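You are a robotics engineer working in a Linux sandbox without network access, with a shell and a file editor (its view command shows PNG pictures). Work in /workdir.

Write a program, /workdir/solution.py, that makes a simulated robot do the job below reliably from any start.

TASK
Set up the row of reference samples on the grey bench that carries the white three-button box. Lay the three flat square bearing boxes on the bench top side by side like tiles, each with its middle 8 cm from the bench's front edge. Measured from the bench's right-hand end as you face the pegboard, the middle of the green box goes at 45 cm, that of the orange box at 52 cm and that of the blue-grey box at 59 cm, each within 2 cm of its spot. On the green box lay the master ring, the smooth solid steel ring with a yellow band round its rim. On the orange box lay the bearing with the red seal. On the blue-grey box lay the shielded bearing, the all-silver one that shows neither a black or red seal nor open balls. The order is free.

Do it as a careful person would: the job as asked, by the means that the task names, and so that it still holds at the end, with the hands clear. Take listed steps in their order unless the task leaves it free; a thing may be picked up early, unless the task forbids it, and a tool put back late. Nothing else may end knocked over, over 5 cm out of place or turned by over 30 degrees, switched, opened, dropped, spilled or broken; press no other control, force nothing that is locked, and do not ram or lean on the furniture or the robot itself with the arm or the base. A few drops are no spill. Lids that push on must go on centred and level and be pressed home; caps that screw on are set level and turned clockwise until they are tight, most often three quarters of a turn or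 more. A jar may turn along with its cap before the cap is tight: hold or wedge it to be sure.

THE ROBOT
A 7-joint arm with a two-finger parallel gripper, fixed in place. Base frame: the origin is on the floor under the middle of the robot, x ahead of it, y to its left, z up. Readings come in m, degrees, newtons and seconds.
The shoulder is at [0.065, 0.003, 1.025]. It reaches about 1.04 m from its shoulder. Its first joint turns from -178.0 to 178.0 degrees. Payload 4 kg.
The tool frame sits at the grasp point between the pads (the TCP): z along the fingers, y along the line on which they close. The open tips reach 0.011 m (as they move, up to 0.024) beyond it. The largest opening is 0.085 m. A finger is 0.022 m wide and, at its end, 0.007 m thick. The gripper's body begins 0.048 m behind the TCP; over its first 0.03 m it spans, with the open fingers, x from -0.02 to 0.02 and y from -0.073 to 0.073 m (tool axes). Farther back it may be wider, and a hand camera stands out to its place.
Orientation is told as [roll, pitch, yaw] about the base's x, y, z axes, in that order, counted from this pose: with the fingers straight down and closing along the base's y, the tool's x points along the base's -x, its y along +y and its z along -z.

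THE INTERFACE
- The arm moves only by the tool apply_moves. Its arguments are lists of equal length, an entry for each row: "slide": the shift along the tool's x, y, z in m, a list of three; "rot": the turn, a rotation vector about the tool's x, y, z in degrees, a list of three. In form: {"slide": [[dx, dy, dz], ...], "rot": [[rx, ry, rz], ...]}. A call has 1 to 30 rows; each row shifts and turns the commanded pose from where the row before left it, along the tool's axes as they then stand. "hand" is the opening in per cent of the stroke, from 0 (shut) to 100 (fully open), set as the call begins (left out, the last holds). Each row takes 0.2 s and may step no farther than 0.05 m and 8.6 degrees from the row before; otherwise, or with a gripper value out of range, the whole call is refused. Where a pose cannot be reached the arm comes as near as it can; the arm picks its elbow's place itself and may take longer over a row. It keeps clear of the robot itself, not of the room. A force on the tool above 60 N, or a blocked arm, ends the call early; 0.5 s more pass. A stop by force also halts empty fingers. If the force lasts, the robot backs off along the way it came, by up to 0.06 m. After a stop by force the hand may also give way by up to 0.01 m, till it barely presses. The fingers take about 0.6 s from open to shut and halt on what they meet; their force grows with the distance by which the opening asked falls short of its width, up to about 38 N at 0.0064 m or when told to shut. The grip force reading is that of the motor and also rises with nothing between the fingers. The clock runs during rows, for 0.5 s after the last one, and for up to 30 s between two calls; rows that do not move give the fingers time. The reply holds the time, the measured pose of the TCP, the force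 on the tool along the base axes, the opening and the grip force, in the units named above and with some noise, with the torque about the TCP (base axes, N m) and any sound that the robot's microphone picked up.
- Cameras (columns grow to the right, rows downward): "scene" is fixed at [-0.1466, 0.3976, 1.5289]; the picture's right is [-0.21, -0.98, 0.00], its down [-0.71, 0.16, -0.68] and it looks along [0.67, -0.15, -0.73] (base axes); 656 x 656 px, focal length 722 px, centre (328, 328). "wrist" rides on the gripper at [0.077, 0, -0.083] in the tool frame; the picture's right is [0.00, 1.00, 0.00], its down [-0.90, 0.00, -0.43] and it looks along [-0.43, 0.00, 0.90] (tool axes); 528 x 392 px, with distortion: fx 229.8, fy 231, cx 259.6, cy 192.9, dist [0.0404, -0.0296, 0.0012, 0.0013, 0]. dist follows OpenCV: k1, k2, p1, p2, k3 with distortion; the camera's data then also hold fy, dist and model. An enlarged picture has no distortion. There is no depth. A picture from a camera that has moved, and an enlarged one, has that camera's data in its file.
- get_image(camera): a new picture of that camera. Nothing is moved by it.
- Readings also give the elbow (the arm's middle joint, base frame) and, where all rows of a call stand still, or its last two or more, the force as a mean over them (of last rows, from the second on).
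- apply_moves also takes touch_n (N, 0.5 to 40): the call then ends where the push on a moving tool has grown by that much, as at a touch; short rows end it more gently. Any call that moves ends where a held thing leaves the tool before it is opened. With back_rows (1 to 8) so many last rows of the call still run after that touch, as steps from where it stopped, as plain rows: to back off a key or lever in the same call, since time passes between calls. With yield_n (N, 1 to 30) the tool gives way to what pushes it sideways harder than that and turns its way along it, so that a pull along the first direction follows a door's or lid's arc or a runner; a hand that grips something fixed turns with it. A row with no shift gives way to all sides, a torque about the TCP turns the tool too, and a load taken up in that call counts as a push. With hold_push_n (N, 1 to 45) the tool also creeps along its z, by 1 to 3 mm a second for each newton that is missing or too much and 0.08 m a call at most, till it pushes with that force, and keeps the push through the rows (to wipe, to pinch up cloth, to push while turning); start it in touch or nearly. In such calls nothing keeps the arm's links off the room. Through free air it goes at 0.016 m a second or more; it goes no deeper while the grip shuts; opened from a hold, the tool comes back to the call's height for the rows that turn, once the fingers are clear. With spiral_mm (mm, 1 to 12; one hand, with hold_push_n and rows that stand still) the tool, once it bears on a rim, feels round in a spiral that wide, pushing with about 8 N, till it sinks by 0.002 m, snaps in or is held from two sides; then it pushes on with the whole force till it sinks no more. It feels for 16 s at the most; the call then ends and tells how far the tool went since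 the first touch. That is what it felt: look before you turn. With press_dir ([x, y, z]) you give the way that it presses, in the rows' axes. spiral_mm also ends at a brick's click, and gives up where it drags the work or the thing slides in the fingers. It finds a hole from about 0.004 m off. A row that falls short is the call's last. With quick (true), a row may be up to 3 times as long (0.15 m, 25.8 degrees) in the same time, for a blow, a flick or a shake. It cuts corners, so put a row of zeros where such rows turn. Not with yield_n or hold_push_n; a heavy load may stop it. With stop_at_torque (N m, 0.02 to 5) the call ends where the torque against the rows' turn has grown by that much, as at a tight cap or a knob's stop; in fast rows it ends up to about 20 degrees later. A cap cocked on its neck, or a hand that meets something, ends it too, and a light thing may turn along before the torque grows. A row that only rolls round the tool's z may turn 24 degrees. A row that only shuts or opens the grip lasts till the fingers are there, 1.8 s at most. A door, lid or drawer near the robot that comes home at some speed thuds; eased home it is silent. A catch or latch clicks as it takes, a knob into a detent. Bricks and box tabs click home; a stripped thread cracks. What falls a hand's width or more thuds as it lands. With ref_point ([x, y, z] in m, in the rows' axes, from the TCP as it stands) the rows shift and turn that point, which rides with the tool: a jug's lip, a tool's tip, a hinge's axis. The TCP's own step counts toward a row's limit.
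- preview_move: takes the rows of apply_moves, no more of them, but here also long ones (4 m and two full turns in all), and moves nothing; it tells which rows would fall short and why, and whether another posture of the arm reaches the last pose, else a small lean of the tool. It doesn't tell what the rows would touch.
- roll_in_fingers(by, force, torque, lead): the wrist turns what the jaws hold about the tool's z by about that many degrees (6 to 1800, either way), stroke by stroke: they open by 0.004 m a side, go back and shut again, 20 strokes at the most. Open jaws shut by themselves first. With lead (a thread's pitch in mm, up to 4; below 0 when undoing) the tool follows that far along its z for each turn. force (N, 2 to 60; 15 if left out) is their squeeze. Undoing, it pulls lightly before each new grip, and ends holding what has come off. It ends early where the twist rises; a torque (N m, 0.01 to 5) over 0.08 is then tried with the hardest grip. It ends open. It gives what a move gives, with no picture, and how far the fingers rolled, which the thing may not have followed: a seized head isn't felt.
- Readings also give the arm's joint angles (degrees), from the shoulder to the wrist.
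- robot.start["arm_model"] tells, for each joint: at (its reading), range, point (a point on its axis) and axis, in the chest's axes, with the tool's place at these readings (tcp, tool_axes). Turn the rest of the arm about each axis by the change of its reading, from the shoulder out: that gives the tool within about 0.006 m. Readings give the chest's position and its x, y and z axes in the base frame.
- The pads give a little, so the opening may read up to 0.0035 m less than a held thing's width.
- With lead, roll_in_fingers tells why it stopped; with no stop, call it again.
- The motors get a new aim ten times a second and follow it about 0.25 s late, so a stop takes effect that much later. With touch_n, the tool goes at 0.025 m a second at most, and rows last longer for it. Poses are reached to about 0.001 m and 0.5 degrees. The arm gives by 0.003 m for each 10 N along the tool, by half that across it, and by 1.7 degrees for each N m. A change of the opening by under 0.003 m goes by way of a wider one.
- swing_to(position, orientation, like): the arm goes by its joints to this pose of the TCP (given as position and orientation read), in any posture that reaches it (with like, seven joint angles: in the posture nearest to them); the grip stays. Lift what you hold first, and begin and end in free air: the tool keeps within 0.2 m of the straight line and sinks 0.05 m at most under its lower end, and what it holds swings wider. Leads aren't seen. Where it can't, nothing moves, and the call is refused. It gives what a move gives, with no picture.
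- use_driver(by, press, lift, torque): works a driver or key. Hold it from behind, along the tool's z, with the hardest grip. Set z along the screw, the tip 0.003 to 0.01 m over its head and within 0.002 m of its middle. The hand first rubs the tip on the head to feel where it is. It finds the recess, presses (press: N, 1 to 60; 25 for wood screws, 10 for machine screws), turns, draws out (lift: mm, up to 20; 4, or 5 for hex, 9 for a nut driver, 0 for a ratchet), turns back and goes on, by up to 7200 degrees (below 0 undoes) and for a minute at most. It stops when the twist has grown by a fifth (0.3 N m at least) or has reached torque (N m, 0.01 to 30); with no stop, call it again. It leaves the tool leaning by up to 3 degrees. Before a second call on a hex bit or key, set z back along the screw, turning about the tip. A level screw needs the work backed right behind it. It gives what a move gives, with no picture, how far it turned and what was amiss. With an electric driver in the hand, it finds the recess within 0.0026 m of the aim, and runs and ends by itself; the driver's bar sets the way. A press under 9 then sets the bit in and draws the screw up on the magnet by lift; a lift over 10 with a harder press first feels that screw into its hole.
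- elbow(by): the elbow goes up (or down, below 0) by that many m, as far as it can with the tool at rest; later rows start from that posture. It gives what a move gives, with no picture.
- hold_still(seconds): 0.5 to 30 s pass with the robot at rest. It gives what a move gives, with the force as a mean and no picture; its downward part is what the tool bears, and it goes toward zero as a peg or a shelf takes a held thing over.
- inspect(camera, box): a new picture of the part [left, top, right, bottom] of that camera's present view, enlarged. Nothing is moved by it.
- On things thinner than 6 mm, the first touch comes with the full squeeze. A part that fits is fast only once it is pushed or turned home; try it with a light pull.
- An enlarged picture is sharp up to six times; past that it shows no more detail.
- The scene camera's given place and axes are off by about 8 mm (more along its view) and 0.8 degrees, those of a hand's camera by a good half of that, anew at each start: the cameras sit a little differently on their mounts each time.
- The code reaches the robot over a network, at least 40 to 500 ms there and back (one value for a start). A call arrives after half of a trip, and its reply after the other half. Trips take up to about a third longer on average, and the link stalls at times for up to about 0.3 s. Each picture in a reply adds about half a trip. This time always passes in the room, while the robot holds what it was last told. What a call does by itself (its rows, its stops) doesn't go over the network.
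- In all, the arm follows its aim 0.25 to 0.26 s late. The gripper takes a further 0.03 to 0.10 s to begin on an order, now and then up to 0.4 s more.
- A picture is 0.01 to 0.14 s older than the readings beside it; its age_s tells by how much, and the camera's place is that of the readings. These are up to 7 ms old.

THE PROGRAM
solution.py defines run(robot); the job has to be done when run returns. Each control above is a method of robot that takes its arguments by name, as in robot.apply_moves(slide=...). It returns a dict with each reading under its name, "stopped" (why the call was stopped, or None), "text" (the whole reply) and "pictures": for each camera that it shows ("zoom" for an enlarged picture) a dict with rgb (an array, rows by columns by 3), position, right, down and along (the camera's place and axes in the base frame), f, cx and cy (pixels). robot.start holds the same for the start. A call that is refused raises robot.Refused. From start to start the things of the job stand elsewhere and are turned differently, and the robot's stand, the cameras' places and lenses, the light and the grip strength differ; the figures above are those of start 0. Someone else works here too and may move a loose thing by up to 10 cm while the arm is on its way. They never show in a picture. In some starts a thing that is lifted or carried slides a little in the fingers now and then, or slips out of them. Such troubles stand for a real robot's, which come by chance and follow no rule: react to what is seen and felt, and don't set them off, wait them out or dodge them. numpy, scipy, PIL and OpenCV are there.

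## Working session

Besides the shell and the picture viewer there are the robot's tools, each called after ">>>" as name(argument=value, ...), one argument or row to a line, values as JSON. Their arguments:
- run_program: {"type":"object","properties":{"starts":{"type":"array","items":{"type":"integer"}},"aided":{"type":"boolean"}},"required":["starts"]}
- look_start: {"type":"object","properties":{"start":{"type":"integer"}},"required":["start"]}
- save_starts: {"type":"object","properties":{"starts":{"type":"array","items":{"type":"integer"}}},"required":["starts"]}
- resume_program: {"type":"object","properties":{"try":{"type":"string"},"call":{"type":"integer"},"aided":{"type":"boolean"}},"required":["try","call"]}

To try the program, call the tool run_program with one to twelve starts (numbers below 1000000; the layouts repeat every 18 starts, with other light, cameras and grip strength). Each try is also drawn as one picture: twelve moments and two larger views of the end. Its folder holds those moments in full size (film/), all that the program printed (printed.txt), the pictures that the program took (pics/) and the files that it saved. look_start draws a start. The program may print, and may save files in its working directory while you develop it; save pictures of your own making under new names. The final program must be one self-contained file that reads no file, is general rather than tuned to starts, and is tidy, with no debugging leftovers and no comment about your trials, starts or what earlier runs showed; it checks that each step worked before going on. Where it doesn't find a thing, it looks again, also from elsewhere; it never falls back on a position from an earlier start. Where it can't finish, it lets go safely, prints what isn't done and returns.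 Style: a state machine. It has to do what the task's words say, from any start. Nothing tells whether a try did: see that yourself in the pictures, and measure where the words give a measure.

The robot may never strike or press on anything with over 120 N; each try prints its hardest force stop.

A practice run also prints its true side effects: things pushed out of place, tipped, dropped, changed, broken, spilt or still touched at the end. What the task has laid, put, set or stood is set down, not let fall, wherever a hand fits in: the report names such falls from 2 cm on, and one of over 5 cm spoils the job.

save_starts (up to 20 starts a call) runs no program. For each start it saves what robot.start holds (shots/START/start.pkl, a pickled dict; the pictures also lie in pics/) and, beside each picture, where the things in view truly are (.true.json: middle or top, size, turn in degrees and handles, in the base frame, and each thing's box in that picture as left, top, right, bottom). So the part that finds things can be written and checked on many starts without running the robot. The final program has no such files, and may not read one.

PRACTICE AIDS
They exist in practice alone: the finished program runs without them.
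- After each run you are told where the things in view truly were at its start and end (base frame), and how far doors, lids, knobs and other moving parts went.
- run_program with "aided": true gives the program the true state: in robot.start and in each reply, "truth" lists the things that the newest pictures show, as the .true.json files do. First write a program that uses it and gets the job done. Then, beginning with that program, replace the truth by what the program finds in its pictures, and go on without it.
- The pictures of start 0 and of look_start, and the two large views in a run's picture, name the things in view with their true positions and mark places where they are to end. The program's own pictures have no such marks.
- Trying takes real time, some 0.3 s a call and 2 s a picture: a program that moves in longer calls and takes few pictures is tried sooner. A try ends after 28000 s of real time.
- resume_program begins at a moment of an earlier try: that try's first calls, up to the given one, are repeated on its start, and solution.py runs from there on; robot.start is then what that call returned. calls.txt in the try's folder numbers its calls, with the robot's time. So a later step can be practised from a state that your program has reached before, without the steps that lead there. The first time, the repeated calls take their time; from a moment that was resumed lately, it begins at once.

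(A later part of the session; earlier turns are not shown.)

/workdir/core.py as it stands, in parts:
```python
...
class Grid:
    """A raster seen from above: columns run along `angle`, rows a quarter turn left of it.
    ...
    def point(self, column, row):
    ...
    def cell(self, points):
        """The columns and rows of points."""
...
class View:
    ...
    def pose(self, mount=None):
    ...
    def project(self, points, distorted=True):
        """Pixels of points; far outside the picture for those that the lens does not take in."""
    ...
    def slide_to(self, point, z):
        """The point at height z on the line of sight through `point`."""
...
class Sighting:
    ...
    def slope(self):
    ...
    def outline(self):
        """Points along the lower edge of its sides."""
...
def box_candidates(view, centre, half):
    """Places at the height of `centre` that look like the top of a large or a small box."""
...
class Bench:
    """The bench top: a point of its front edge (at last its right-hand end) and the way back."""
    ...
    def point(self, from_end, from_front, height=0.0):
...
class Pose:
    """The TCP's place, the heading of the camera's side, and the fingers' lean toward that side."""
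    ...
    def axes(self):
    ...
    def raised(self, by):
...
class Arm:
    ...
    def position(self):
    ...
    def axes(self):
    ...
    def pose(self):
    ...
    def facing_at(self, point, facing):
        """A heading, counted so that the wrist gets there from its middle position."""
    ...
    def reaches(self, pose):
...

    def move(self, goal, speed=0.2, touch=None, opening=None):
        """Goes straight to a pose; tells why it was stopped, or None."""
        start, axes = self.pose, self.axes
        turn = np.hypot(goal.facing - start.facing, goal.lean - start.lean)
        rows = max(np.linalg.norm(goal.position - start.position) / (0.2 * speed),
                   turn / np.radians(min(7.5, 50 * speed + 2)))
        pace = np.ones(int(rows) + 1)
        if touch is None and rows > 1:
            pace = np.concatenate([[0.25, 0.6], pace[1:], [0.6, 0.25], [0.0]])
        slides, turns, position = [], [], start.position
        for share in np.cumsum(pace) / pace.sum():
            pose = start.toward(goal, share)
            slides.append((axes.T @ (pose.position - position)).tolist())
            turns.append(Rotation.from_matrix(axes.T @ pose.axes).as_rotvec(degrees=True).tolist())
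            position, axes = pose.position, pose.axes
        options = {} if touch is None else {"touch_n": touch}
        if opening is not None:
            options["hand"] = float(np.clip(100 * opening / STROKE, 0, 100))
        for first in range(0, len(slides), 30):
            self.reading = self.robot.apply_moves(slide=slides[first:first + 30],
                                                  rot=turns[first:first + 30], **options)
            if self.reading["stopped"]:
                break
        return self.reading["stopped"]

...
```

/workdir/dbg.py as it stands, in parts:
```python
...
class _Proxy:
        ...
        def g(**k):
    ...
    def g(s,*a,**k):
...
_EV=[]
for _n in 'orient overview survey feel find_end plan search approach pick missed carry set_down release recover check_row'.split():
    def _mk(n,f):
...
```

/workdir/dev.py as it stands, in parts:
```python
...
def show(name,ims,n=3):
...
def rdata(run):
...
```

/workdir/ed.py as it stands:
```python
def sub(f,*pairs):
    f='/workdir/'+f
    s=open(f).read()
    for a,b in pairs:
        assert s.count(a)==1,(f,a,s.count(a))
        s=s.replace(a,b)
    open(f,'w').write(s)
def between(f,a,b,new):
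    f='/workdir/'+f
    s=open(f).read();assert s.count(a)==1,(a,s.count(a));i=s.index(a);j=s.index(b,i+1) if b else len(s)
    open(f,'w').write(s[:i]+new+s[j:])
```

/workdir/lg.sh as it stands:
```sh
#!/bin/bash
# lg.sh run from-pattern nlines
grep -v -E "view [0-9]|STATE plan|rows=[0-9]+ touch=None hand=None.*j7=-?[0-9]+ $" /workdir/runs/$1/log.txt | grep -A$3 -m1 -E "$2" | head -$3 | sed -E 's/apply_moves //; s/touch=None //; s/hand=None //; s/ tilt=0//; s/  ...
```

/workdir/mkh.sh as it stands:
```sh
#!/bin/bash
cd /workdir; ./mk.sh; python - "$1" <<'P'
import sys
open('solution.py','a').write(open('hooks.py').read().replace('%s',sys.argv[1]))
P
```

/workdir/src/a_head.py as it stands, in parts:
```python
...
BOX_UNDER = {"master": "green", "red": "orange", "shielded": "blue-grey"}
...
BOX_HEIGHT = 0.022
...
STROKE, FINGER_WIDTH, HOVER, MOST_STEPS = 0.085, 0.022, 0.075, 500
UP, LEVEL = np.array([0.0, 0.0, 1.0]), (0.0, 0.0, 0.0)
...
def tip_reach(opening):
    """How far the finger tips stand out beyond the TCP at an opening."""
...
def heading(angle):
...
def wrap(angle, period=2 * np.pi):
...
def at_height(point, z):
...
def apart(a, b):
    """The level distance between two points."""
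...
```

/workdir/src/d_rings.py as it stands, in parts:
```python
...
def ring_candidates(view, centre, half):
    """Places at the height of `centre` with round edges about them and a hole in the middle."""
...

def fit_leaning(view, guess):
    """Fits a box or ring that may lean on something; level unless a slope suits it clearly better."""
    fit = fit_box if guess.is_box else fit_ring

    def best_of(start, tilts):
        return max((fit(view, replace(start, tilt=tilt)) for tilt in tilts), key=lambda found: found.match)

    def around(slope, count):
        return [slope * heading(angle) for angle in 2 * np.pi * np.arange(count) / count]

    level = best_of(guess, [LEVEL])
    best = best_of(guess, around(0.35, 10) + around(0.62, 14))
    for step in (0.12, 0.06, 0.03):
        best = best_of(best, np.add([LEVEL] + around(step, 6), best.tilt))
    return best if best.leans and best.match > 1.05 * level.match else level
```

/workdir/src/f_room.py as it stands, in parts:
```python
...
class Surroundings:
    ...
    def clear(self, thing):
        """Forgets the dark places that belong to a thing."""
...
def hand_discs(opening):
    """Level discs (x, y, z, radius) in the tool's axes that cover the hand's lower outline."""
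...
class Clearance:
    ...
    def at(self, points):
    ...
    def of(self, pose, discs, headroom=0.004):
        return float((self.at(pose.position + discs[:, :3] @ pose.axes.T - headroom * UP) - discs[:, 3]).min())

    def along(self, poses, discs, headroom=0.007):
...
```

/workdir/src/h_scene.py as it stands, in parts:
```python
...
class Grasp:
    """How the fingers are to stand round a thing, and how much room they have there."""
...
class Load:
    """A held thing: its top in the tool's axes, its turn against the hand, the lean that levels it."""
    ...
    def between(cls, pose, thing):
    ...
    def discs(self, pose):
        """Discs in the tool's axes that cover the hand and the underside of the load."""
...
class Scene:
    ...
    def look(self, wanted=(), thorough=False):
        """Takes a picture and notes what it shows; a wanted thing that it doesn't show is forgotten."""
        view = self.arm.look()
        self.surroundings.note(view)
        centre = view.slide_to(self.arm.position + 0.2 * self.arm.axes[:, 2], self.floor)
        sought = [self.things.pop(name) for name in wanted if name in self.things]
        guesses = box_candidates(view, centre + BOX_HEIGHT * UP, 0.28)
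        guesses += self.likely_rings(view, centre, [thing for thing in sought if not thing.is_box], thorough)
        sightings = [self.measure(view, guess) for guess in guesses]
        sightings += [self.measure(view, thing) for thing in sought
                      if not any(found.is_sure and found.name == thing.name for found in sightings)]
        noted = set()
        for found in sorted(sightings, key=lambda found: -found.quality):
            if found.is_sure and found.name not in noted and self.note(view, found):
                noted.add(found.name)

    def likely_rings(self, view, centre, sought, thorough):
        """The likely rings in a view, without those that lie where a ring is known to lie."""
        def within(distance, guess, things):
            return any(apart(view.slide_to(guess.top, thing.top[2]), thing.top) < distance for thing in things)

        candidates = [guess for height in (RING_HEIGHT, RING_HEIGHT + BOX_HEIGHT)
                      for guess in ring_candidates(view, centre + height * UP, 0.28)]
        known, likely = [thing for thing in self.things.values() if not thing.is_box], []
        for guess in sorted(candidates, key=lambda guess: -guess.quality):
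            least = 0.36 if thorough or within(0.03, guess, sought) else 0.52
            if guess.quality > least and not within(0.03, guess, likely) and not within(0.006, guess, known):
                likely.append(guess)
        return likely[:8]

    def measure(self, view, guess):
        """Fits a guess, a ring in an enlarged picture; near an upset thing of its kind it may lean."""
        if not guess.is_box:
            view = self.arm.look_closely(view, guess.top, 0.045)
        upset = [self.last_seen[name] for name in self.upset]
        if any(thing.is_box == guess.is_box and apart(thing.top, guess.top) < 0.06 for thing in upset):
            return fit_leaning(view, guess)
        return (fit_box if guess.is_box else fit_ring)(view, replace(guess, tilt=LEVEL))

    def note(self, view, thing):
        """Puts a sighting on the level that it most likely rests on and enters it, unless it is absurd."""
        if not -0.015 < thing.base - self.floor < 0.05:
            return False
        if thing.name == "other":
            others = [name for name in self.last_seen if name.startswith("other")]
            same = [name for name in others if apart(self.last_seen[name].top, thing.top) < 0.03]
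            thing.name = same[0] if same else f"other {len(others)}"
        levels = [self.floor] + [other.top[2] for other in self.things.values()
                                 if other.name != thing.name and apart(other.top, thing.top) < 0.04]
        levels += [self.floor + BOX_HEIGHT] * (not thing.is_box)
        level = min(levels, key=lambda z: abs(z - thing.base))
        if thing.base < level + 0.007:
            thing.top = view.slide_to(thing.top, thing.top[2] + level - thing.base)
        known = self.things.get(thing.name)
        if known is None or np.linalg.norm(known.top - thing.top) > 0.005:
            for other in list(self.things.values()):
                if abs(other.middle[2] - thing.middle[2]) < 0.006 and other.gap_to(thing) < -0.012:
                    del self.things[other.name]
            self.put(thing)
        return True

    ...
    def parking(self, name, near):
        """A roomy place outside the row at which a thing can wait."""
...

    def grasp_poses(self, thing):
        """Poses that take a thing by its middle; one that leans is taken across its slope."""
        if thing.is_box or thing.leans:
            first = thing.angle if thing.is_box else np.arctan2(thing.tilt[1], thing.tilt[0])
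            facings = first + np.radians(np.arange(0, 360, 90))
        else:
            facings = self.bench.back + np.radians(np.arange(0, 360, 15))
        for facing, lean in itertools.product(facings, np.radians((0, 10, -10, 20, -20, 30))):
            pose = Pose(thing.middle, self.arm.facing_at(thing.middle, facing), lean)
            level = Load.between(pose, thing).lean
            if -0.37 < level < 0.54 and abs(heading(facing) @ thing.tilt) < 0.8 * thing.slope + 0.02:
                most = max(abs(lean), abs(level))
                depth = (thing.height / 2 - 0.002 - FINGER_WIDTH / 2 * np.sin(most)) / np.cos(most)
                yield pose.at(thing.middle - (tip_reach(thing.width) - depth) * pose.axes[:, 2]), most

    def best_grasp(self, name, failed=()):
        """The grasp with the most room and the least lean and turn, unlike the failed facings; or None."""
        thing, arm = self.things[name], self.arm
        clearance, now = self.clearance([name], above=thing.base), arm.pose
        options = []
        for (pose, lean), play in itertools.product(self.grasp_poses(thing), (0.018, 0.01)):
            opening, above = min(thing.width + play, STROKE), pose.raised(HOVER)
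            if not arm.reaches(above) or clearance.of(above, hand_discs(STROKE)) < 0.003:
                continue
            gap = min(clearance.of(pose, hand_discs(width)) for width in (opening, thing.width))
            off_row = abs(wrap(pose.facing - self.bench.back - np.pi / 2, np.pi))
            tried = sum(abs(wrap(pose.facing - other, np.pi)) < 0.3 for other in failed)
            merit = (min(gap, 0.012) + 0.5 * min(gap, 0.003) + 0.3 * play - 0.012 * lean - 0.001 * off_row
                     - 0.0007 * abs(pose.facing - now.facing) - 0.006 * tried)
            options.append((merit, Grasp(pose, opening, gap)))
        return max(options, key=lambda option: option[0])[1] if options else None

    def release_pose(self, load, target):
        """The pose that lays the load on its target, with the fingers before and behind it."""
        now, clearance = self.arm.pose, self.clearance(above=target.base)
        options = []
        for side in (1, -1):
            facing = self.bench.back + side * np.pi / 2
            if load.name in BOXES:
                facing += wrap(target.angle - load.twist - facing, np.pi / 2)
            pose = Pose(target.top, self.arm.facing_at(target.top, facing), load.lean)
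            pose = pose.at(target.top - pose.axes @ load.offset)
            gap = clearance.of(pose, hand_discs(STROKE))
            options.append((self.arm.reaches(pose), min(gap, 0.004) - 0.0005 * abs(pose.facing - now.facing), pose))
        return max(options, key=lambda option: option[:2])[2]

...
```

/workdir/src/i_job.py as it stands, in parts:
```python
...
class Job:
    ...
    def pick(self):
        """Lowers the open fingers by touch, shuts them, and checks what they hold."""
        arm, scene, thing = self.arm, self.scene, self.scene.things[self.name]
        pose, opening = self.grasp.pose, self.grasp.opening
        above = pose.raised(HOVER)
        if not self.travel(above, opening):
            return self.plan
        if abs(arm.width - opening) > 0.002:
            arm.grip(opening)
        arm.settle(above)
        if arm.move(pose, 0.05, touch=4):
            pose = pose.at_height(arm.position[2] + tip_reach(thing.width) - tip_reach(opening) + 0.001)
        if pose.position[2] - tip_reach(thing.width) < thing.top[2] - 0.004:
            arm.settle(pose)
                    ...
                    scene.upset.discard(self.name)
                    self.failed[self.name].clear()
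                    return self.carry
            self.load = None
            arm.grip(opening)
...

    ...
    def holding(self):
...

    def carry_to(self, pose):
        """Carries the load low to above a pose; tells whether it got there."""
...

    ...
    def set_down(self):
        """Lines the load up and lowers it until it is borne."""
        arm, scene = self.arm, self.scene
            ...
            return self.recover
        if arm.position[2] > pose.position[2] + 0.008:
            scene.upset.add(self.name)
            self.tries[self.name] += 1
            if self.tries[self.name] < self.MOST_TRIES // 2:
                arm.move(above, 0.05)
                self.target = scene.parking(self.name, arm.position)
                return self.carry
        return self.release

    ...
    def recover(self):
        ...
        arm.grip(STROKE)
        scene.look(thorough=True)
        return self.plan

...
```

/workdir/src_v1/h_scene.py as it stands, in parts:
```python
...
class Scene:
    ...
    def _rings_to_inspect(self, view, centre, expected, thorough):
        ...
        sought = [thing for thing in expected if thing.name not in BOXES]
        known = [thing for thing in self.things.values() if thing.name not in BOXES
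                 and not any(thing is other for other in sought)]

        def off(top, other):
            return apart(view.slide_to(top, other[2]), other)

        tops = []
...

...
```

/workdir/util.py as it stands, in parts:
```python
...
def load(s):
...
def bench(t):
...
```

```bash
cd /workdir && grep -A170 "HOOK orange" runs/010_start2/log.txt | grep -E "put|STATE (app|rec|mis|sea)|load|HOOK|STOP" | sed -E 's/apply_moves //; s/touch=None //; s/hand=None //; s/ tilt=0//; s/ q=1.00//' | cut -c1-150 | head -42; echo; grep -A75 "HOOK blue" runs/010_start16/log.txt | grep -E "put|STATE (app|rec|mis|sea)|load|HOOK|STOP|route|grasp" | sed -E 's/apply_moves //; s/touch=None //; s/hand=None //; s/ tilt=0//; s/ q=1.00//' | cut -c1-170 | head -34
```

```text
HOOK orange ('green', 0.05, 10) green
STATE recover orange 
  put orange s=456.1 d=136.7 h=34.2 a=-0.1 q=0.83 SLOPE=25 err=[-0.2, -0.4, -0.6] yaw=-0.2 tilt=26
  put blue-grey s=543.5 d=182.5 h=21.0 a=-0.1 q=0.66 err=[-9.6, -12.5, 0.6] yaw=-0.3
STATE approach orange orange s=520.0 d=80.0 h=22.0 a=0.0
  put blue-grey s=544.4 d=197.5 h=21.0 a=0.1 q=0.85 err=[0.4, -1.3, 0.6] yaw=-0.0
  put orange s=456.8 d=139.1 h=36.2 a=-0.1 q=0.75 err=[4.8, 4.4, 0.3] yaw=-0.3 tilt=26
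  load [0.0, 0.7, -2.8] twist 0.0 err=[4.8, 4.4, 0.3] yaw=-0.3 tilt=26
  load [0.0, 0.7, -2.8] twist 0.0 err=[4.4, -5.2, 0.1] yaw=-0.2 tilt=26
   #88 t=179.9 rows=19 touch=3 pos=[385.0, 298.3, 842.9] F=[-0.8, -0.4, -2.0] w=67.9 j7=-70 STOP stopped in row 6: the force on the tool changed by as
  load [0.0, 0.7, -2.8] twist 0.0 err=[4.3, -5.4, 0.4] yaw=-0.2 tilt=26
   #93 t=188.6 rows=19 touch=3 pos=[251.7, 430.9, 834.3] F=[-0.5, 0.1, -1.1] w=67.9 j7=-93 STOP stopped in row 10: the force on the tool changed by as
  load [0.0, 0.7, -2.8] twist 0.0 err=[4.2, -5.7, 2.0] yaw=-0.2 tilt=23
   #99 t=195.3 rows=12 touch=3 pos=[250.5, 432.4, 834.3] F=[-0.3, 0.2, -1.0] w=67.9 j7=-93 STOP stopped in row 3: the force on the tool changed by as 
  put orange s=710.7 d=80.3 h=37.0 a=-0.0 err=[7.0, -8.2, 15.1] yaw=0.8
  put orange s=720.8 d=80.7 h=22.0 a=-0.4 q=0.90 err=[0.2, -0.7, 0.1] yaw=0.5
STATE approach orange orange s=520.0 d=80.0 h=22.0 a=0.0
  put orange s=720.8 d=81.0 h=22.0 a=-0.6 q=0.90 err=[0.3, -0.5, 0.1] yaw=0.3
  load [0.2, -0.1, -3.8] twist 0.1 err=[0.3, 0.5, 0.1] yaw=0.3
  load [0.2, -0.1, -3.8] twist 0.1 err=[0.3, 0.3, 0.2] yaw=-0.1
   #114 t=220.4 rows=19 touch=3 pos=[383.1, 296.5, 840.6] F=[-0.5, -0.1, -1.8] w=67.8 j7=-71 STOP stopped in row 6: the force on the tool changed by a
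  put orange s=520.6 d=79.2 h=44.3 a=0.0 err=[2.3, -1.6, 10.4] yaw=-1.1 tilt=21
  put orange s=527.6 d=78.7 h=33.1 a=2.0 q=0.88 SLOPE=22 err=[-0.2, -0.1, 0.0] yaw=0.9 tilt=21
  put green s=447.6 d=46.4 h=22.0 a=34.1 q=0.87 err=[-0.4, -0.5, 0.1] yaw=0.0
STATE approach blue-grey blue-grey s=592.0 d=80.0 h=21.0 a=0.0
  put blue-grey s=544.5 d=197.6 h=21.0 a=-0.1 q=0.87 err=[0.4, -1.2, 0.6] yaw=-0.2
  load [-0.8, 0.9, 3.1] twist -0.0 err=[-1.3, -0.7, -1.6] yaw=-0.2
HOOK blue-grey ('ring', 0.045, 150) red
STATE recover blue-grey 
  put blue-grey s=400.4 d=123.9 h=38.1 a=0.1 q=0.85 SLOPE=22 err=[2.8, -1.8, 7.5] yaw=2.0 tilt=16
STATE approach blue-grey blue-grey s=592.0 d=80.0 h=21.0 a=0.0
  put blue-grey s=403.7 d=123.4 h=30.4 a=-0.6 q=0.86 SLOPE=22 err=[0.1, 0.2, -0.2] yaw=1.2 tilt=16
  load [1.7, -2.1, 5.6] twist 0.2 err=[-1.6, 1.9, -0.5] yaw=1.2 tilt=16
  load [1.7, -2.1, 5.6] twist 0.2 err=[1.5, 1.4, -0.4] yaw=-0.8 tilt=11
   #149 t=291.9 rows=30 touch=3 pos=[331.1, 349.0, 832.6] F=[-1.0, 0.1, -1.0] w=59.2 j7=-83 STOP stopped in row 28: the force on the tool changed by a
  put blue-grey s=591.9 d=81.4 h=27.4 a=0.0 err=[1.6, 1.4, 7.0] yaw=0.9
  put blue-grey s=592.1 d=79.0 h=21.0 a=-1.3 q=0.90 err=[-0.3, -0.0, 0.6] yaw=-0.4
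STATE approach shielded shielded s=592.1 d=79.0 h=37.0 a=0.0

HOOK blue-grey ('ring', 0.045, 150) red
  route n=3 lift=32
STATE recover blue-grey 
  put blue-grey s=312.8 d=121.4 h=32.5 a=0.6 q=0.88 SLOPE=29 err=[0.8, -0.2, 1.3] yaw=0.5 tilt=25
STATE approach blue-grey blue-grey s=590.0 d=80.0 h=21.0 a=0.0
  grasp blue-grey facing=-179 lean=-20 open=76 gap=6.3
  put blue-grey s=314.1 d=121.4 h=30.7 a=-2.0 q=0.88 SLOPE=23 err=[-0.3, -0.8, -1.0] yaw=-2.2 tilt=25
  grasp blue-grey facing=-2 lean=30 open=76 gap=8.3
  load [0.8, -1.8, 5.8] twist -0.1 err=[-1.1, 1.1, -0.0] yaw=-1.2 tilt=24
  route n=3 lift=30
   #112 t=210.1 rows=19 pos=[375.7, 332.7, 866.3] F=[0.7, 0.2, 0.6] w=0.0 j7=-59 STOP stopped in row 19: the held thing left the tool; the commanded pose is now the measu
STATE recover blue-grey 
  put blue-grey s=553.1 d=188.8 h=21.0 a=35.2 q=0.82 err=[-0.7, 0.4, 0.5] yaw=0.0
STATE approach blue-grey blue-grey s=590.0 d=80.0 h=21.0 a=0.0
  grasp blue-grey facing=-55 lean=0 open=76 gap=29.5
  put blue-grey s=553.1 d=188.8 h=21.0 a=35.4 q=0.88 err=[-0.7, 0.4, 0.5] yaw=0.2
  grasp blue-grey facing=-55 lean=0 open=76 gap=29.5
  load [-0.3, -0.6, 1.1] twist -0.3 err=[0.3, 0.4, -0.5] yaw=0.2
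  route n=3 lift=30
   #125 t=229.6 rows=6 pos=[402.9, 292.1, 852.3] F=[0.0, 0.3, -0.9] w=0.0 j7=-30 STOP stopped in row 6: the held thing left the tool; the commanded pose is now the measur
STATE recover blue-grey 
  put blue-grey s=553.7 d=189.5 h=21.0 a=37.1 q=0.87 err=[-0.6, 0.3, 0.5] yaw=-0.1
STATE approach blue-grey blue-grey s=590.0 d=80.0 h=21.0 a=0.0
  grasp blue-grey facing=-53 lean=0 open=76 gap=31.5
```

```bash
cd /workdir && python - <<'E'
from ed import *
between('src/d_rings.py','def fit_leaning',None,'''def fit_leaning(view, guess, level_under):
    """Fits a box or ring at the slope that suits the picture and lets it rest on `level_under(it)`."""
    fit = fit_box if guess.is_box else fit_ring

    def merit(found):
        return found.match * (1 - 8 * min(abs(found.base - level_under(found)), 0.015))

    def best_of(start, tilts):
        return max((fit(view, replace(start, tilt=tilt)) for tilt in tilts), key=merit)

    def around(slope, count):
        return [slope * heading(angle) for angle in 2 * np.pi * np.arange(count) / count]

    level = best_of(guess, [LEVEL])
    best = best_of(guess, around(0.35, 10) + around(0.62, 14))
    for step in (0.12, 0.06, 0.03):
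        best = best_of(best, np.add([LEVEL] + around(step, 6), best.tilt))
    return best if best.leans and merit(best) > 1.02 * merit(level) else level


''')
sub('src/h_scene.py',
('return fit_leaning(view, guess)','return fit_leaning(view, guess, self.level_under)'),
('''        levels = [self.floor] + [other.top[2] for other in self.things.values()
                                 if other.name != thing.name and apart(other.top, thing.top) < 0.04]
        levels += [self.floor + BOX_HEIGHT] * (not thing.is_box)
        level = min(levels, key=lambda z: abs(z - thing.base))
''','''        level = self.level_under(thing)
'''),
('''    def note(self, view, thing):''','''    def level_under(self, thing):
        """The height of the surface that a thing most likely rests on."""
        levels = [self.floor] + [other.top[2] for other in self.things.values()
                                 if other.name != thing.name and apart(other.top, thing.top) < 0.04]
        if not thing.is_box and not thing.leans:
            levels.append(self.floor + BOX_HEIGHT)
        return min(levels, key=lambda z: abs(z - thing.base))

    def note(self, view, thing):'''))
E
cat > t20.py <<'E'
from dev import *
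from multiprocessing import Pool
TN={'width master ring':'master','red sealed bearing':'red','shielded bearing':'shielded'}
def job(a):
    run,i,x,fl=a
    v=D[run]['views'][i];c=np.array(x['centre']);box=x['name']=='bearing box'
    top=c+(.011 if box else .008)*UP
    cand=box_candidates(v,at_height(top,fl+.022),.05) if box else ring_candidates(v,at_height(top,fl+.022),.03)
    cand=[g for g in cand if apart(v.slide_to(g.top,top[2]),top)<.025]
    if not cand: return run,i,x['name'][:7],x['tilt'],None
    lv=lambda t: fl if box or t.leans else min((fl,fl+.022),key=lambda z:abs(z-t.base))
    r=fit_leaning(v,cand[0],lv)
    if r.base<lv(r)+.007: r.top=v.slide_to(r.top,r.top[2]+lv(r)-r.base)
    return run,i,x['name'][:7],x['tilt'],r.name,round(np.degrees(r.slope)),round(r.quality,2),r.is_sure,np.round(1000*(r.middle-c)).tolist()
D={};J=[]
for run in ('009_start0','009_start13','010_start2','010_start16'):
    d=D[run]=rdata(run);fl=d['bench'][0][2];nf=0
    for i,v in enumerate(d['views']):
        if i<12 or v.truth is None or v.tool[2]<.07: continue
        for x in v.truth:
            box=x['name']=='bearing box'
            if not(box or x['name'] in TN) or box!=(v.distortion is not None): continue
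            c=np.array(x['centre']);px=v.project(c);h,w=v.rgb.shape[:2]
            if not(.25*w<px[0]<.75*w and .2*h<px[1]<.75*h) or apart(c,v.tool[0])>.09: continue
            if x['tilt']>8: J.append((run,i,x,fl))
            elif (nf:=nf+1)%4==0 and not(box and any(y['name'] in TN and apart(y['centre'],c)<.05 for y in v.truth)): J.append((run,i,x,fl))
print(len(J))
with Pool(2) as p: R=p.map(job,J)
for r in R:
    if r[3]>8 or r[4] is None or r[5] or not r[7]: print(*r)
print('flat',sum(r[3]<=8 for r in R))
E
time python t20.py
```

```text
65
009_start0 41 width m 33 master 33 0.19 True [-1.0, 1.0, 1.0]
009_start0 44 width m 33 master 27 0.14 True [1.0, 1.0, -2.0]
009_start0 57 red sea 24 red 24 0.11 True [-1.0, 1.0, 1.0]
009_start0 61 red sea 24 red 17 0.13 True [-1.0, 0.0, -2.0]
009_start0 75 shielde 20 shielded 20 0.18 True [0.0, -1.0, -0.0]
009_start0 78 shielde 20 shielded 21 0.18 True [1.0, 0.0, 0.0]
009_start13 37 width m 34 master 34 0.15 True [-0.0, -0.0, -0.0]
009_start13 43 red sea 26 red 26 0.12 True [0.0, -0.0, 1.0]
009_start13 46 width m 34 master 31 0.17 True [-1.0, -1.0, -1.0]
009_start13 55 red sea 26 red 23 0.16 True [-1.0, -1.0, -1.0]
009_start13 68 shielde 21 shielded 21 0.24 True [1.0, -1.0, 1.0]
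009_start13 72 shielde 21 shielded 21 0.2 True [0.0, -1.0, 1.0]
010_start2 29 bearing 26 orange 41 0.81 True [4.0, 8.0, 6.0]
010_start2 31 bearing 26 orange 23 0.84 True [-1.0, -1.0, -2.0]
010_start2 40 bearing 21 orange 22 0.88 True [-0.0, -0.0, 0.0]
010_start2 44 bearing 16 blue-grey 17 0.83 True [-1.0, 1.0, -3.0]
010_start2 45 bearing 16 blue-grey 16 0.85 True [-1.0, 0.0, -3.0]
010_start2 48 bearing 21 orange 27 0.9 True [-0.0, -0.0, 3.0]
010_start2 58 shielde 31 shielded 31 0.08 True [-0.0, -1.0, -0.0]
010_start2 60 shielde 31 shielded 31 0.08 True [-0.0, -1.0, -0.0]
010_start2 70 bearing 21 None
010_start2 86 width m 29 master 28 0.07 False [-0.0, -1.0, -0.0]
010_start2 87 bearing 0 None
010_start2 88 width m 29 master 14 0.16 True [-0.0, -1.0, -7.0]
010_start2 90 width m 29 master 29 0.09 True [-0.0, -1.0, 0.0]
010_start2 104 red sea 20 red 27 0.16 True [1.0, -0.0, -3.0]
010_start2 106 red sea 20 red 21 0.18 True [0.0, -1.0, -3.0]
010_start16 37 bearing 25 blue-grey 26 0.88 True [0.0, -0.0, 0.0]
010_start16 39 bearing 25 blue-grey 22 0.0 False [-12.0, -13.0, -1.0]
010_start16 60 width m 29 master 29 0.11 True [0.0, -0.0, 1.0]
010_start16 62 bearing 0 green 0 0.0 False [0.0, 1.0, -0.0]
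010_start16 64 width m 29 master 21 0.12 True [-1.0, 0.0, -2.0]
010_start16 69 width m 29 master 23 0.11 True [-1.0, 1.0, -2.0]
010_start16 72 width m 29 master 20 0.1 True [-1.0, 0.0, -3.0]
010_start16 85 red sea 21 red 20 0.11 True [-1.0, 1.0, -3.0]
010_start16 87 red sea 21 red 20 0.16 True [0.0, 2.0, -3.0]
010_start16 102 shielde 33 shielded 34 0.07 False [0.0, -0.0, 1.0]
010_start16 104 shielde 33 shielded 33 0.18 True [0.0, 0.0, 0.0]
010_start16 106 shielde 33 shielded 30 0.14 True [-0.0, 0.0, -0.0]
flat 28
real	1m4.357s
user	1m53.593s
sys	0m2.341s
```

```bash
cd /workdir && python - <<'E'
from ed import *
sub('src/d_rings.py',
('''    best = best_of(guess, around(0.35, 10) + around(0.62, 14))
    for step in (0.12, 0.06, 0.03):
''','''    best = best_of(guess, around(0.3, 8) + around(0.45, 12) + around(0.62, 14))
    for step in (0.12, 0.12, 0.06, 0.03):
'''))
E
sed -i 's/^for r in R:/for r in [r for r in R if r[2]=="bearing" or r[4] is None or abs(r[5]-r[3])>5]:/' t20.py; time python t20.py
```

```text
65
010_start2 29 bearing 26 orange 29 0.83 True [1.0, -2.0, 1.0]
010_start2 31 bearing 26 orange 23 0.84 True [-0.0, -1.0, -1.0]
010_start2 40 bearing 21 orange 22 0.88 True [-0.0, -0.0, 0.0]
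010_start2 44 bearing 16 blue-grey 18 0.84 True [-1.0, 1.0, -2.0]
010_start2 45 bearing 16 blue-grey 18 0.85 True [-1.0, 0.0, -2.0]
010_start2 48 bearing 21 orange 24 0.9 True [-1.0, 0.0, 1.0]
010_start2 70 bearing 21 None
010_start2 87 bearing 0 None
010_start2 88 width m 29 master 14 0.16 True [-0.0, -1.0, -7.0]
010_start16 37 bearing 25 blue-grey 24 0.87 True [0.0, -1.0, -0.0]
010_start16 39 bearing 25 blue-grey 22 0.0 False [-12.0, -13.0, -1.0]
010_start16 62 bearing 0 green 0 0.0 False [0.0, 1.0, -0.0]
010_start16 64 width m 29 master 22 0.12 True [-1.0, 0.0, -2.0]
010_start16 69 width m 29 master 22 0.11 True [-1.0, 1.0, -2.0]
010_start16 72 width m 29 master 22 0.1 True [-1.0, 1.0, -2.0]
flat 28
real	1m22.688s
user	2m26.584s
sys	0m2.056s
```

```bash
cd /workdir && python - <<'E'
from ed import *
sub('src/i_job.py',
('''        if arm.position[2] > pose.position[2] + 0.008:
            scene.upset.add(self.name)
            self.tries[self.name] += 1
            if self.tries[self.name] < self.MOST_TRIES // 2:
                arm.move(above, 0.05)
                self.target = scene.parking(self.name, arm.position)
                return self.carry
''','''        if arm.position[2] > pose.position[2] + 0.008 and self.name not in scene.upset:
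            scene.upset.add(self.name)
            arm.move(above, 0.05)
            self.target = scene.parking(self.name, arm.position)
            return self.carry
'''),
('''        """Lines the load up and lowers it until it is borne."""''','''        """Lines the load up and lowers it until it is borne; if that comes too soon, it is parked."""'''),
('''        scene.look(thorough=True)
''','''        scene.look()
'''))
sub('src/h_scene.py',
('''        guesses += self.likely_rings(view, centre, [thing for thing in sought if not thing.is_box], thorough)
''','''        guesses += self.likely_rings(view, centre, sought, thorough)
'''),
('''        """The likely rings in a view, without those that lie where a ring is known to lie."""
''','''        """The likely rings in a view, bar the known ones; a thorough look checks the foreign ones anew."""
'''),
('''        known, likely = [thing for thing in self.things.values() if not thing.is_box], []
''','''        known = [thing for thing in self.things.values()
                 if thing.name in BOX_UNDER or not thing.is_box and not thorough]
        hints = [thing for thing in sought + [self.last_seen[name] for name in self.upset] if not thing.is_box]
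        likely = []
'''),
('within(0.03, guess, sought) else','within(0.05, guess, hints) else'))
E
cat > hooks2.py <<'E'
E
./mkh.sh "green=('ring',0.05,170),orange=('green',0.055,-15),master=('orange',0.05,0),red=('ring',0.02,90),shielded=('orange',0.01,0)"
```

```text
1619 solution.py
```

>>> run_program(
  starts=[21,28],
  aided=true,
)

```text
start 21: the program ran to its end; ended at 504 s after 263 calls; force stops 0; side effects: none; picture: runs/011_start21/film.png
truly, at the start (base frame, m): bearing box middle [0.31, 0.524, 0.811], turned -45.0 degrees; width bench top top [0.482, 0.635, 0.8], turned -45.0 degrees; bearing box middle [0.43, 0.418, 0.811], turned -45.0 degrees; bearing box middle [0.544, 0.305, 0.81], turned -45.0 degrees; width master ring middle [0.437, 0.552, 0.808], turned 72.0 degrees; red sealed bearing middle [0.602, 0.217, 0.808], turned 45.0 degrees; shielded bearing middle [0.643, 0.411, 0.808], turned -19.0 degrees; inner ring middle [0.498, 0.492, 0.808], turned to -0.0 degrees (shut 0.0, open 360.0); black sealed bearing middle [0.498, 0.492, 0.808], turned 9.0 degrees; inner ring middle [0.558, 0.432, 0.808], turned to -0.0 degrees (shut 0.0, open 360.0); open bearing middle [0.558, 0.432, 0.808], turned -171.0 degrees; inner ring middle [0.602, 0.217, 0.808], turned to -0.0 degrees (shut 0.0, open 360.0); sensor bracket middle [0.526, 0.591, 0.821], turned 55.0 degrees; probe holder middle [0.445, 0.637, 0.82], turned -20.0 degrees; locating mandrel middle [0.579, 0.531, 0.817], turned -45.0 degrees; m-six by twenty-two cap screw middle [0.645, 0.325, 0.805], turned -25.0 degrees
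truly, at the end (base frame, m): bearing box middle [0.472, 0.21, 0.811], turned 44.0 degrees; bearing box middle [0.419, 0.26, 0.811], turned 46.0 degrees; bearing box middle [0.372, 0.31, 0.81], turned -45.0 degrees; width master ring middle [0.471, 0.209, 0.83], turned 82.0 degrees; red sealed bearing middle [0.417, 0.258, 0.83], turned -3.0 degrees; shielded bearing middle [0.372, 0.308, 0.829], turned -35.0 degrees; inner ring middle [0.417, 0.258, 0.83], turned to 0.2 degrees (shut 0.0, open 360.0); inner ring middle [0.372, 0.308, 0.829], turned to -0.0 degrees (shut 0.0, open 360.0); inner ring middle [0.558, 0.432, 0.808], turned to -0.0 degrees (shut 0.0, open 360.0); open bearing middle [0.558, 0.432, 0.808], turned -171.0 degrees; m-six by twenty-two cap screw middle [0.645, 0.325, 0.805], turned -25.0 degrees; inner ring middle [0.498, 0.492, 0.808], turned to 0.0 degrees (shut 0.0, open 360.0); black sealed bearing middle [0.498, 0.492, 0.808], turned 9.0 degrees; width gauge start button middle [0.706, 0.303, 0.858], slid to -0.0 (shut 0.0, open 0.004); locating mandrel middle [0.579, 0.531, 0.817], turned -45.0 degrees; width gauge zero button middle [0.748, 0.345, 0.858], slid to -0.0 (shut 0.0, open 0.004)
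truly, parts that move: inner ring turns from 0 (shut) to 360 (open) degrees: -0 at the start, -0 to -0 on the way, 0 at the end; inner ring turns from 0 (shut) to 360 (open) degrees: -0 at the start, -0 to -0 on the way, -0 at the end; inner ring turns from 0 (shut) to 360 (open) degrees: -0 at the start, -0 to -0 on the way, -0 at the end; inner ring turns from 0 (shut) to 360 (open) degrees: -0 at the start, -0 to -0 on the way, -0 at the end; width gauge start button slides from 0 (shut) to 4 (open) mm: -0 at the start, -0 to -0 on the way, -0 at the end; width gauge zero button slides from 0 (shut) to 4 (open) mm: -0 at the start, -0 to -0 on the way, -0 at the end; width bench upper right drawer key turns from 0 (shut) to 90 (open) degrees: -0 at the start, -0 to -0 on the way, -0 at the end; inner ring turns from 0 (shut) to 360 (open) degrees: -0 at the start, -0 to -0 on the way, -0 at the end
The row of samples is set up.
sea:ma sea:ma app:gr rec:gr app:gr app:or rec:or app:re rec:re app:bl app:or app:or app:re sea:bl app:bl app:ma rec:ma sea:ma sea:re app:ma app:sh rec:sh app:sh che

start 28: the program ran to its end; ended at 389 s after 184 calls; force stops 0; side effects: none; picture: runs/011_start28/film.png
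truly, at the start (base frame, m): bearing box middle [0.305, 0.529, 0.811], turned -45.0 degrees; width bench top top [0.483, 0.635, 0.8], turned -45.0 degrees; bearing box middle [0.426, 0.423, 0.811], turned -45.0 degrees; bearing box middle [0.539, 0.31, 0.81], turned -45.0 degrees; width master ring middle [0.433, 0.557, 0.808], turned 72.0 degrees; red sealed bearing middle [0.581, 0.222, 0.808], turned -115.0 degrees; shielded bearing middle [0.638, 0.416, 0.808], turned -19.0 degrees; inner ring middle [0.581, 0.222, 0.808], turned to -0.0 degrees (shut 0.0, open 360.0); open bearing middle [0.553, 0.437, 0.808], turned -171.0 degrees; inner ring middle [0.553, 0.437, 0.808], turned to -0.0 degrees (shut 0.0, open 360.0); black sealed bearing middle [0.493, 0.497, 0.808], turned 9.0 degrees; inner ring middle [0.493, 0.497, 0.808], turned to -0.0 degrees (shut 0.0, open 360.0); m-six by twenty-two cap screw middle [0.64, 0.33, 0.805], turned -25.0 degrees; width gauge start button middle [0.706, 0.303, 0.858], slid to -0.0 (shut 0.0, open 0.004); inner ring middle [0.638, 0.416, 0.808], turned to -0.0 degrees (shut 0.0, open 360.0); locating mandrel middle [0.574, 0.536, 0.817], turned -45.0 degrees
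truly, at the end (base frame, m): width bench top top [0.483, 0.635, 0.8], turned -45.0 degrees; bearing box middle [0.421, 0.26, 0.811], turned 135.0 degrees; bearing box middle [0.372, 0.31, 0.81], turned -45.0 degrees; width master ring middle [0.433, 0.557, 0.808], turned 72.0 degrees; red sealed bearing middle [0.422, 0.26, 0.83], turned -118.0 degrees; shielded bearing middle [0.372, 0.309, 0.829], turned -35.0 degrees; inner ring middle [0.422, 0.26, 0.83], turned to -0.1 degrees (shut 0.0, open 360.0); inner ring middle [0.372, 0.309, 0.829], turned to 0.0 degrees (shut 0.0, open 360.0); open bearing middle [0.553, 0.437, 0.808], turned -171.0 degrees; inner ring middle [0.553, 0.437, 0.808], turned to -0.0 degrees (shut 0.0, open 360.0); m-six by twenty-two cap screw middle [0.64, 0.33, 0.805], turned -25.0 degrees; inner ring middle [0.493, 0.497, 0.808], turned to 0.0 degrees (shut 0.0, open 360.0); black sealed bearing middle [0.493, 0.497, 0.808], turned 9.0 degrees; width gauge start button middle [0.706, 0.303, 0.858], slid to -0.0 (shut 0.0, open 0.004); locating mandrel middle [0.574, 0.536, 0.817], turned -45.0 degrees; width gauge zero button middle [0.748, 0.345, 0.858], slid to -0.0 (shut 0.0, open 0.004)
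truly, parts that move: inner ring turns from 0 (shut) to 360 (open) degrees: -0 at the start, -0 to -0 on the way, -0 at the end; inner ring turns from 0 (shut) to 360 (open) degrees: -0 at the start, -0 to -0 on the way, -0 at the end; inner ring turns from 0 (shut) to 360 (open) degrees: -0 at the start, -0 to -0 on the way, 0 at the end; width gauge start button slides from 0 (shut) to 4 (open) mm: -0 at the start, -0 to -0 on the way, -0 at the end; inner ring turns from 0 (shut) to 360 (open) degrees: -0 at the start, -0 to -0 on the way, -0 at the end; width gauge zero button slides from 0 (shut) to 4 (open) mm: -0 at the start, -0 to -0 on the way, -0 at the end; inner ring turns from 0 (shut) to 360 (open) degrees: -0 at the start, -0 to -0 on the way, -0 at the end; inner ring turns from 0 (shut) to 360 (open) degrees: -0 at the start, -0 to -0 on the way, -0 at the end
Not in place: the green box, the master sample
sea:ma sea:ma app:gr mis sea:gr app:gr app:or rec:or app:or app:bl app:re rec:re app:re app:sh rec:sh app:sh che
```

```bash
cd /workdir && ./lg.sh 011_start28 "STATE approach green" 28 170; cat > t21.py <<'E'
from dev import *
run=sys.argv[1]
d=rdata(run);B=Bench(*d['bench'])
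g=Grid(at_height(d['centre'],B.corner[2]),.55,.002,B.back)
ims=[d['views'][int(i)].rgb for i in sys.argv[2:]]
m=np.dstack([d['tall']*255,d['dark']*255,d['dark']*0]).astype(np.float32)
ims.append(cv2.resize(m[::-1].transpose(1,0,2)[::-1,::-1][:, ::-1].copy(),(528,392)))
show('t21',[cv2.resize(i,(528,392)) for i in ims],3)
E
grep -n "view" runs/011_start28/log.txt | sed -n 10,24p | tr '\n' ' '; grep -n "STATE" runs/011_start28/log.txt | sed -n 8,22p | tr '\n' ' ' | cut -c1-900
```

```text
STATE approach green green s=447.0 d=80.0 h=22.0 a=0.0
  grasp green facing=-90 lean=0 open=85 gap=53.9
   #40 t=98.2 rows=16 hand=100 pos=[304.7, 528.0, 893.7] F=[0.2, -0.1, -0.2] w=85.0 j7=-94 
  put green s=790.8 d=188.1 h=22.0 a=-0.0 q=0.88 err=[0.2, -0.6, 0.1] yaw=-0.0
  grasp green facing=-90 lean=0 open=85 gap=53.9
STATE pick green 
   #43 t=101.9 rows=1 hand=100 pos=[304.7, 528.0, 894.1] F=[0.3, 0.3, -0.3] w=85.0 j7=-93 
   #44 t=105.8 rows=8 touch=4 pos=[306.0, 528.1, 818.5] F=[0.1, 0.2, -1.3] w=85.0 j7=-90 
   #45 t=108.1 rows=3 hand=0.0 pos=[305.4, 529.0, 823.8] F=[-2.0, -1.1, 8.7] w=0.0 j7=-90 
   #46 t=110.7 rows=3 hand=100 pos=[305.6, 529.2, 824.0] F=[0.2, 0.3, 0.3] w=85.1 j7=-91 
STATE missed  
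  fit blue-grey [306.4, 523.5, 827.7] q=0.000 m=0.48 slope=41 err=[10.0, -101.4, 8.8] yaw=3.4
STATE search green 
   #50 t=120.5 rows=16 hand=100 pos=[304.8, 529.2, 969.9] F=[-0.3, -0.1, 1.7] w=85.1 j7=-15 
  put green s=858.7 d=247.5 h=22.0 a=0.9 q=0.71 err=[-0.7, -0.7, 0.1] yaw=-0.1
STATE approach green green s=447.0 d=80.0 h=22.0 a=0.0
  grasp green None
STATE approach orange orange s=520.0 d=80.0 h=22.0 a=0.0
  grasp orange facing=90 lean=0 open=85 gap=17.5
   #52 t=126.0 rows=16 hand=100 pos=[426.3, 422.1, 894.0] F=[0.1, -0.4, 0.0] w=85.1 j7=82 
  put orange s=631.3 d=198.5 h=22.0 a=0.0 q=0.89 err=[-0.6, -0.1, 0.1] yaw=0.0
  grasp orange facing=90 lean=0 open=85 gap=17.5
STATE pick orange 
   #55 t=129.8 rows=1 hand=100 pos=[425.8, 423.4, 893.2] F=[-0.6, -0.2, 0.1] w=85.1 j7=82 
   #56 t=133.6 rows=8 touch=4 pos=[424.8, 423.3, 818.6] F=[0.4, -0.8, 0.7] w=85.1 j7=80 
   #57 t=135.2 rows=3 hand=0.0 pos=[424.8, 422.9, 818.9] F=[-0.3, -0.4, -0.6] w=68.2 j7=81 
  load [-0.4, 0.1, -2.9] twist -0.1 err=[0.2, -0.3, -0.2] yaw=0.0
HOOK orange ('green', 0.055, -15) green
25:  view 8 36:  view 9 38:  view 10 40:  view 11 45:  view 12 46:  view 13 48:  view 14 50:  view 15 52:  view 16 61:  view 17 62:  view 18 64:  view 19 71:  view 20 82:  view 21 88:  view 22 58:STATE plan   59:STATE search master  67:STATE plan   68:STATE approach green green s=447.0 d=80.0 h=22.0 a=0.0 q=1.00 74:STATE pick green  80:STATE missed   84:STATE plan   85:STATE search green  90:STATE plan   91:STATE approach green green s=447.0 d=80.0 h=22.0 a=0.0 q=1.00 93:STATE plan   94:STATE approach orange orange s=520.0 d=80.0 h=22.0 a=0.0 q=1.00 100:STATE pick orange  114:STATE recover orange  116:STATE release orange  
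```

```bash
cd /workdir && cat > t21.py <<'E'
from dev import *
run=sys.argv[1]
d=rdata(run);B=Bench(*d['bench'])
g=Grid(at_height(d['centre'],B.corner[2]),.55,.002,B.back)
ims=[d['views'][int(i)].rgb for i in sys.argv[2:]]
s,f=np.meshgrid(np.linspace(1.156,.1,528),np.linspace(.7,-.082,392))
c,r=g.cell(B.point(s,f))
m=np.dstack([d['tall']*255,d['dark']*255,d['dark']*0]).astype(np.float32)
m=cv2.remap(m,c.astype(np.float32),r.astype(np.float32),0)
m[(abs(s-.8587)<.034)&(abs(f-.2475)<.034),2]=255
ims.append(m)
show('t21',[cv2.resize(i,(528,392)) for i in ims],2)
E
python t21.py 011_start28 22 1 2
```

```text
(no output)
```

View /workdir/view/t21.png

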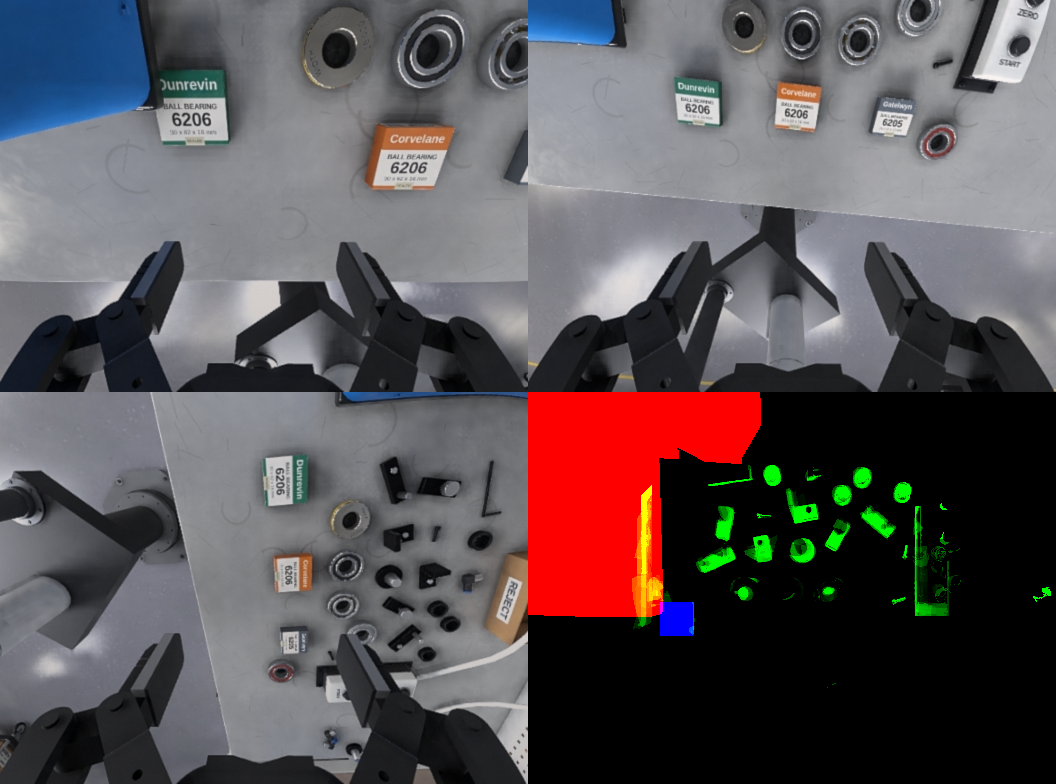

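```bash
cd /workdir && python - <<'E'
from ed import *
between('src/h_scene.py','    def grasp_poses(','    def release_pose(','''    def grasp_poses(self, thing):
        """Poses that take a thing, with their awkwardness; one that leans is taken across its slope."""
        if thing.is_box or thing.leans:
            first = thing.angle if thing.is_box else np.arctan2(thing.tilt[1], thing.tilt[0])
            facings = first + np.radians(np.arange(0, 360, 90))
        else:
            facings = self.bench.back + np.radians(np.arange(0, 360, 15))
        shifts = (0, 0.012, -0.012, 0.024, -0.024) if thing.is_box and not thing.leans else (0,)
        for facing, lean, shift in itertools.product(facings, np.radians(np.arange(-30, 31, 10)), shifts):
            point = thing.middle + shift * heading(facing)
            pose = Pose(point, self.arm.facing_at(point, facing), lean)
            most = max(abs(lean), abs(Load.between(pose, thing).lean))
            if most < np.radians(31) and abs(heading(facing) @ thing.tilt) < 0.8 * thing.slope + 0.02:
                depth = (thing.height / 2 - 0.002 - FINGER_WIDTH / 2 * np.sin(most)) / np.cos(most)
                yield (pose.at(point - (tip_reach(thing.width) - depth) * pose.axes[:, 2]),
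                       0.012 * most + 0.6 * abs(shift))

    def best_grasp(self, name, failed=()):
        """The roomiest and least awkward grasp, unlike the facings that failed; or None."""
        thing, arm = self.things[name], self.arm
        clearance, now = self.clearance([name], above=thing.base), arm.pose
        options = []
        for (pose, awkwardness), play in itertools.product(self.grasp_poses(thing), (0.018, 0.01)):
            opening, above = min(thing.width + play, STROKE), pose.raised(HOVER)
            gap_above = clearance.of(above, hand_discs(STROKE))
            if not arm.reaches(above) or gap_above < 0:
                continue
            gap = min(clearance.of(pose, hand_discs(width)) for width in (opening, thing.width))
            off_row = abs(wrap(pose.facing - self.bench.back - np.pi / 2, np.pi))
            tried = sum(abs(wrap(pose.facing - other, np.pi)) < 0.3 for other in failed)
            merit = (min(gap, 0.012) + 0.5 * min(gap, 0.003) + min(gap_above, 0.005) + 0.3 * play - awkwardness
                     - 0.001 * off_row - 0.0007 * abs(pose.facing - now.facing) - 0.006 * tried)
            options.append((merit, Grasp(pose, opening, gap)))
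        return max(options, key=lambda option: option[0])[1] if options else None

    def way_out(self, load):
        """The level shift that draws a load from under a machine's edge; None if it lies free."""
        clearance, rim = self.clearance(), load.at(self.arm.pose).outline()
        if clearance.at(rim + 0.2 * UP).min() > 0.004:
            return None
        shifts = [0.035 * heading(angle) for angle in np.radians(np.arange(0, 360, 15))]
        return max(shifts, key=lambda shift: np.sqrt(clearance.at(rim + shift).clip(0, 0.03)).mean())

''')
sub('src/f_room.py',
('''        return float((self.at(pose.position + discs[:, :3] @ pose.axes.T - headroom * UP) - discs[:, 3]).min())
''','''        centres, radii = pose.position + discs[:, :3] @ pose.axes.T, discs[:, 3]
        centres[:, 2] -= headroom + radii * abs(np.sin(pose.lean))
        return float((self.at(centres) - radii).min())
'''))
sub('src/i_job.py',
('''                    self.failed[self.name].clear()
                    return self.carry
''','''                    self.failed[self.name].clear()
                    return self.draw_out
'''),
('''    def carry_to(self, pose):''','''    def draw_out(self):
        """Slides a load that lies against a machine into the open before it is lifted."""
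        shift, pose = self.scene.way_out(self.load), self.arm.pose
        if shift is not None:
            self.arm.move(pose.at(pose.position + shift + 0.002 * UP), 0.025, touch=8)
        return self.carry if self.holding() else self.recover

    def carry_to(self, pose):'''))
sub('dbg.py',("pick missed carry","pick missed draw_out carry"))
E
./mk.sh
```

```text
1639 solution.py
```

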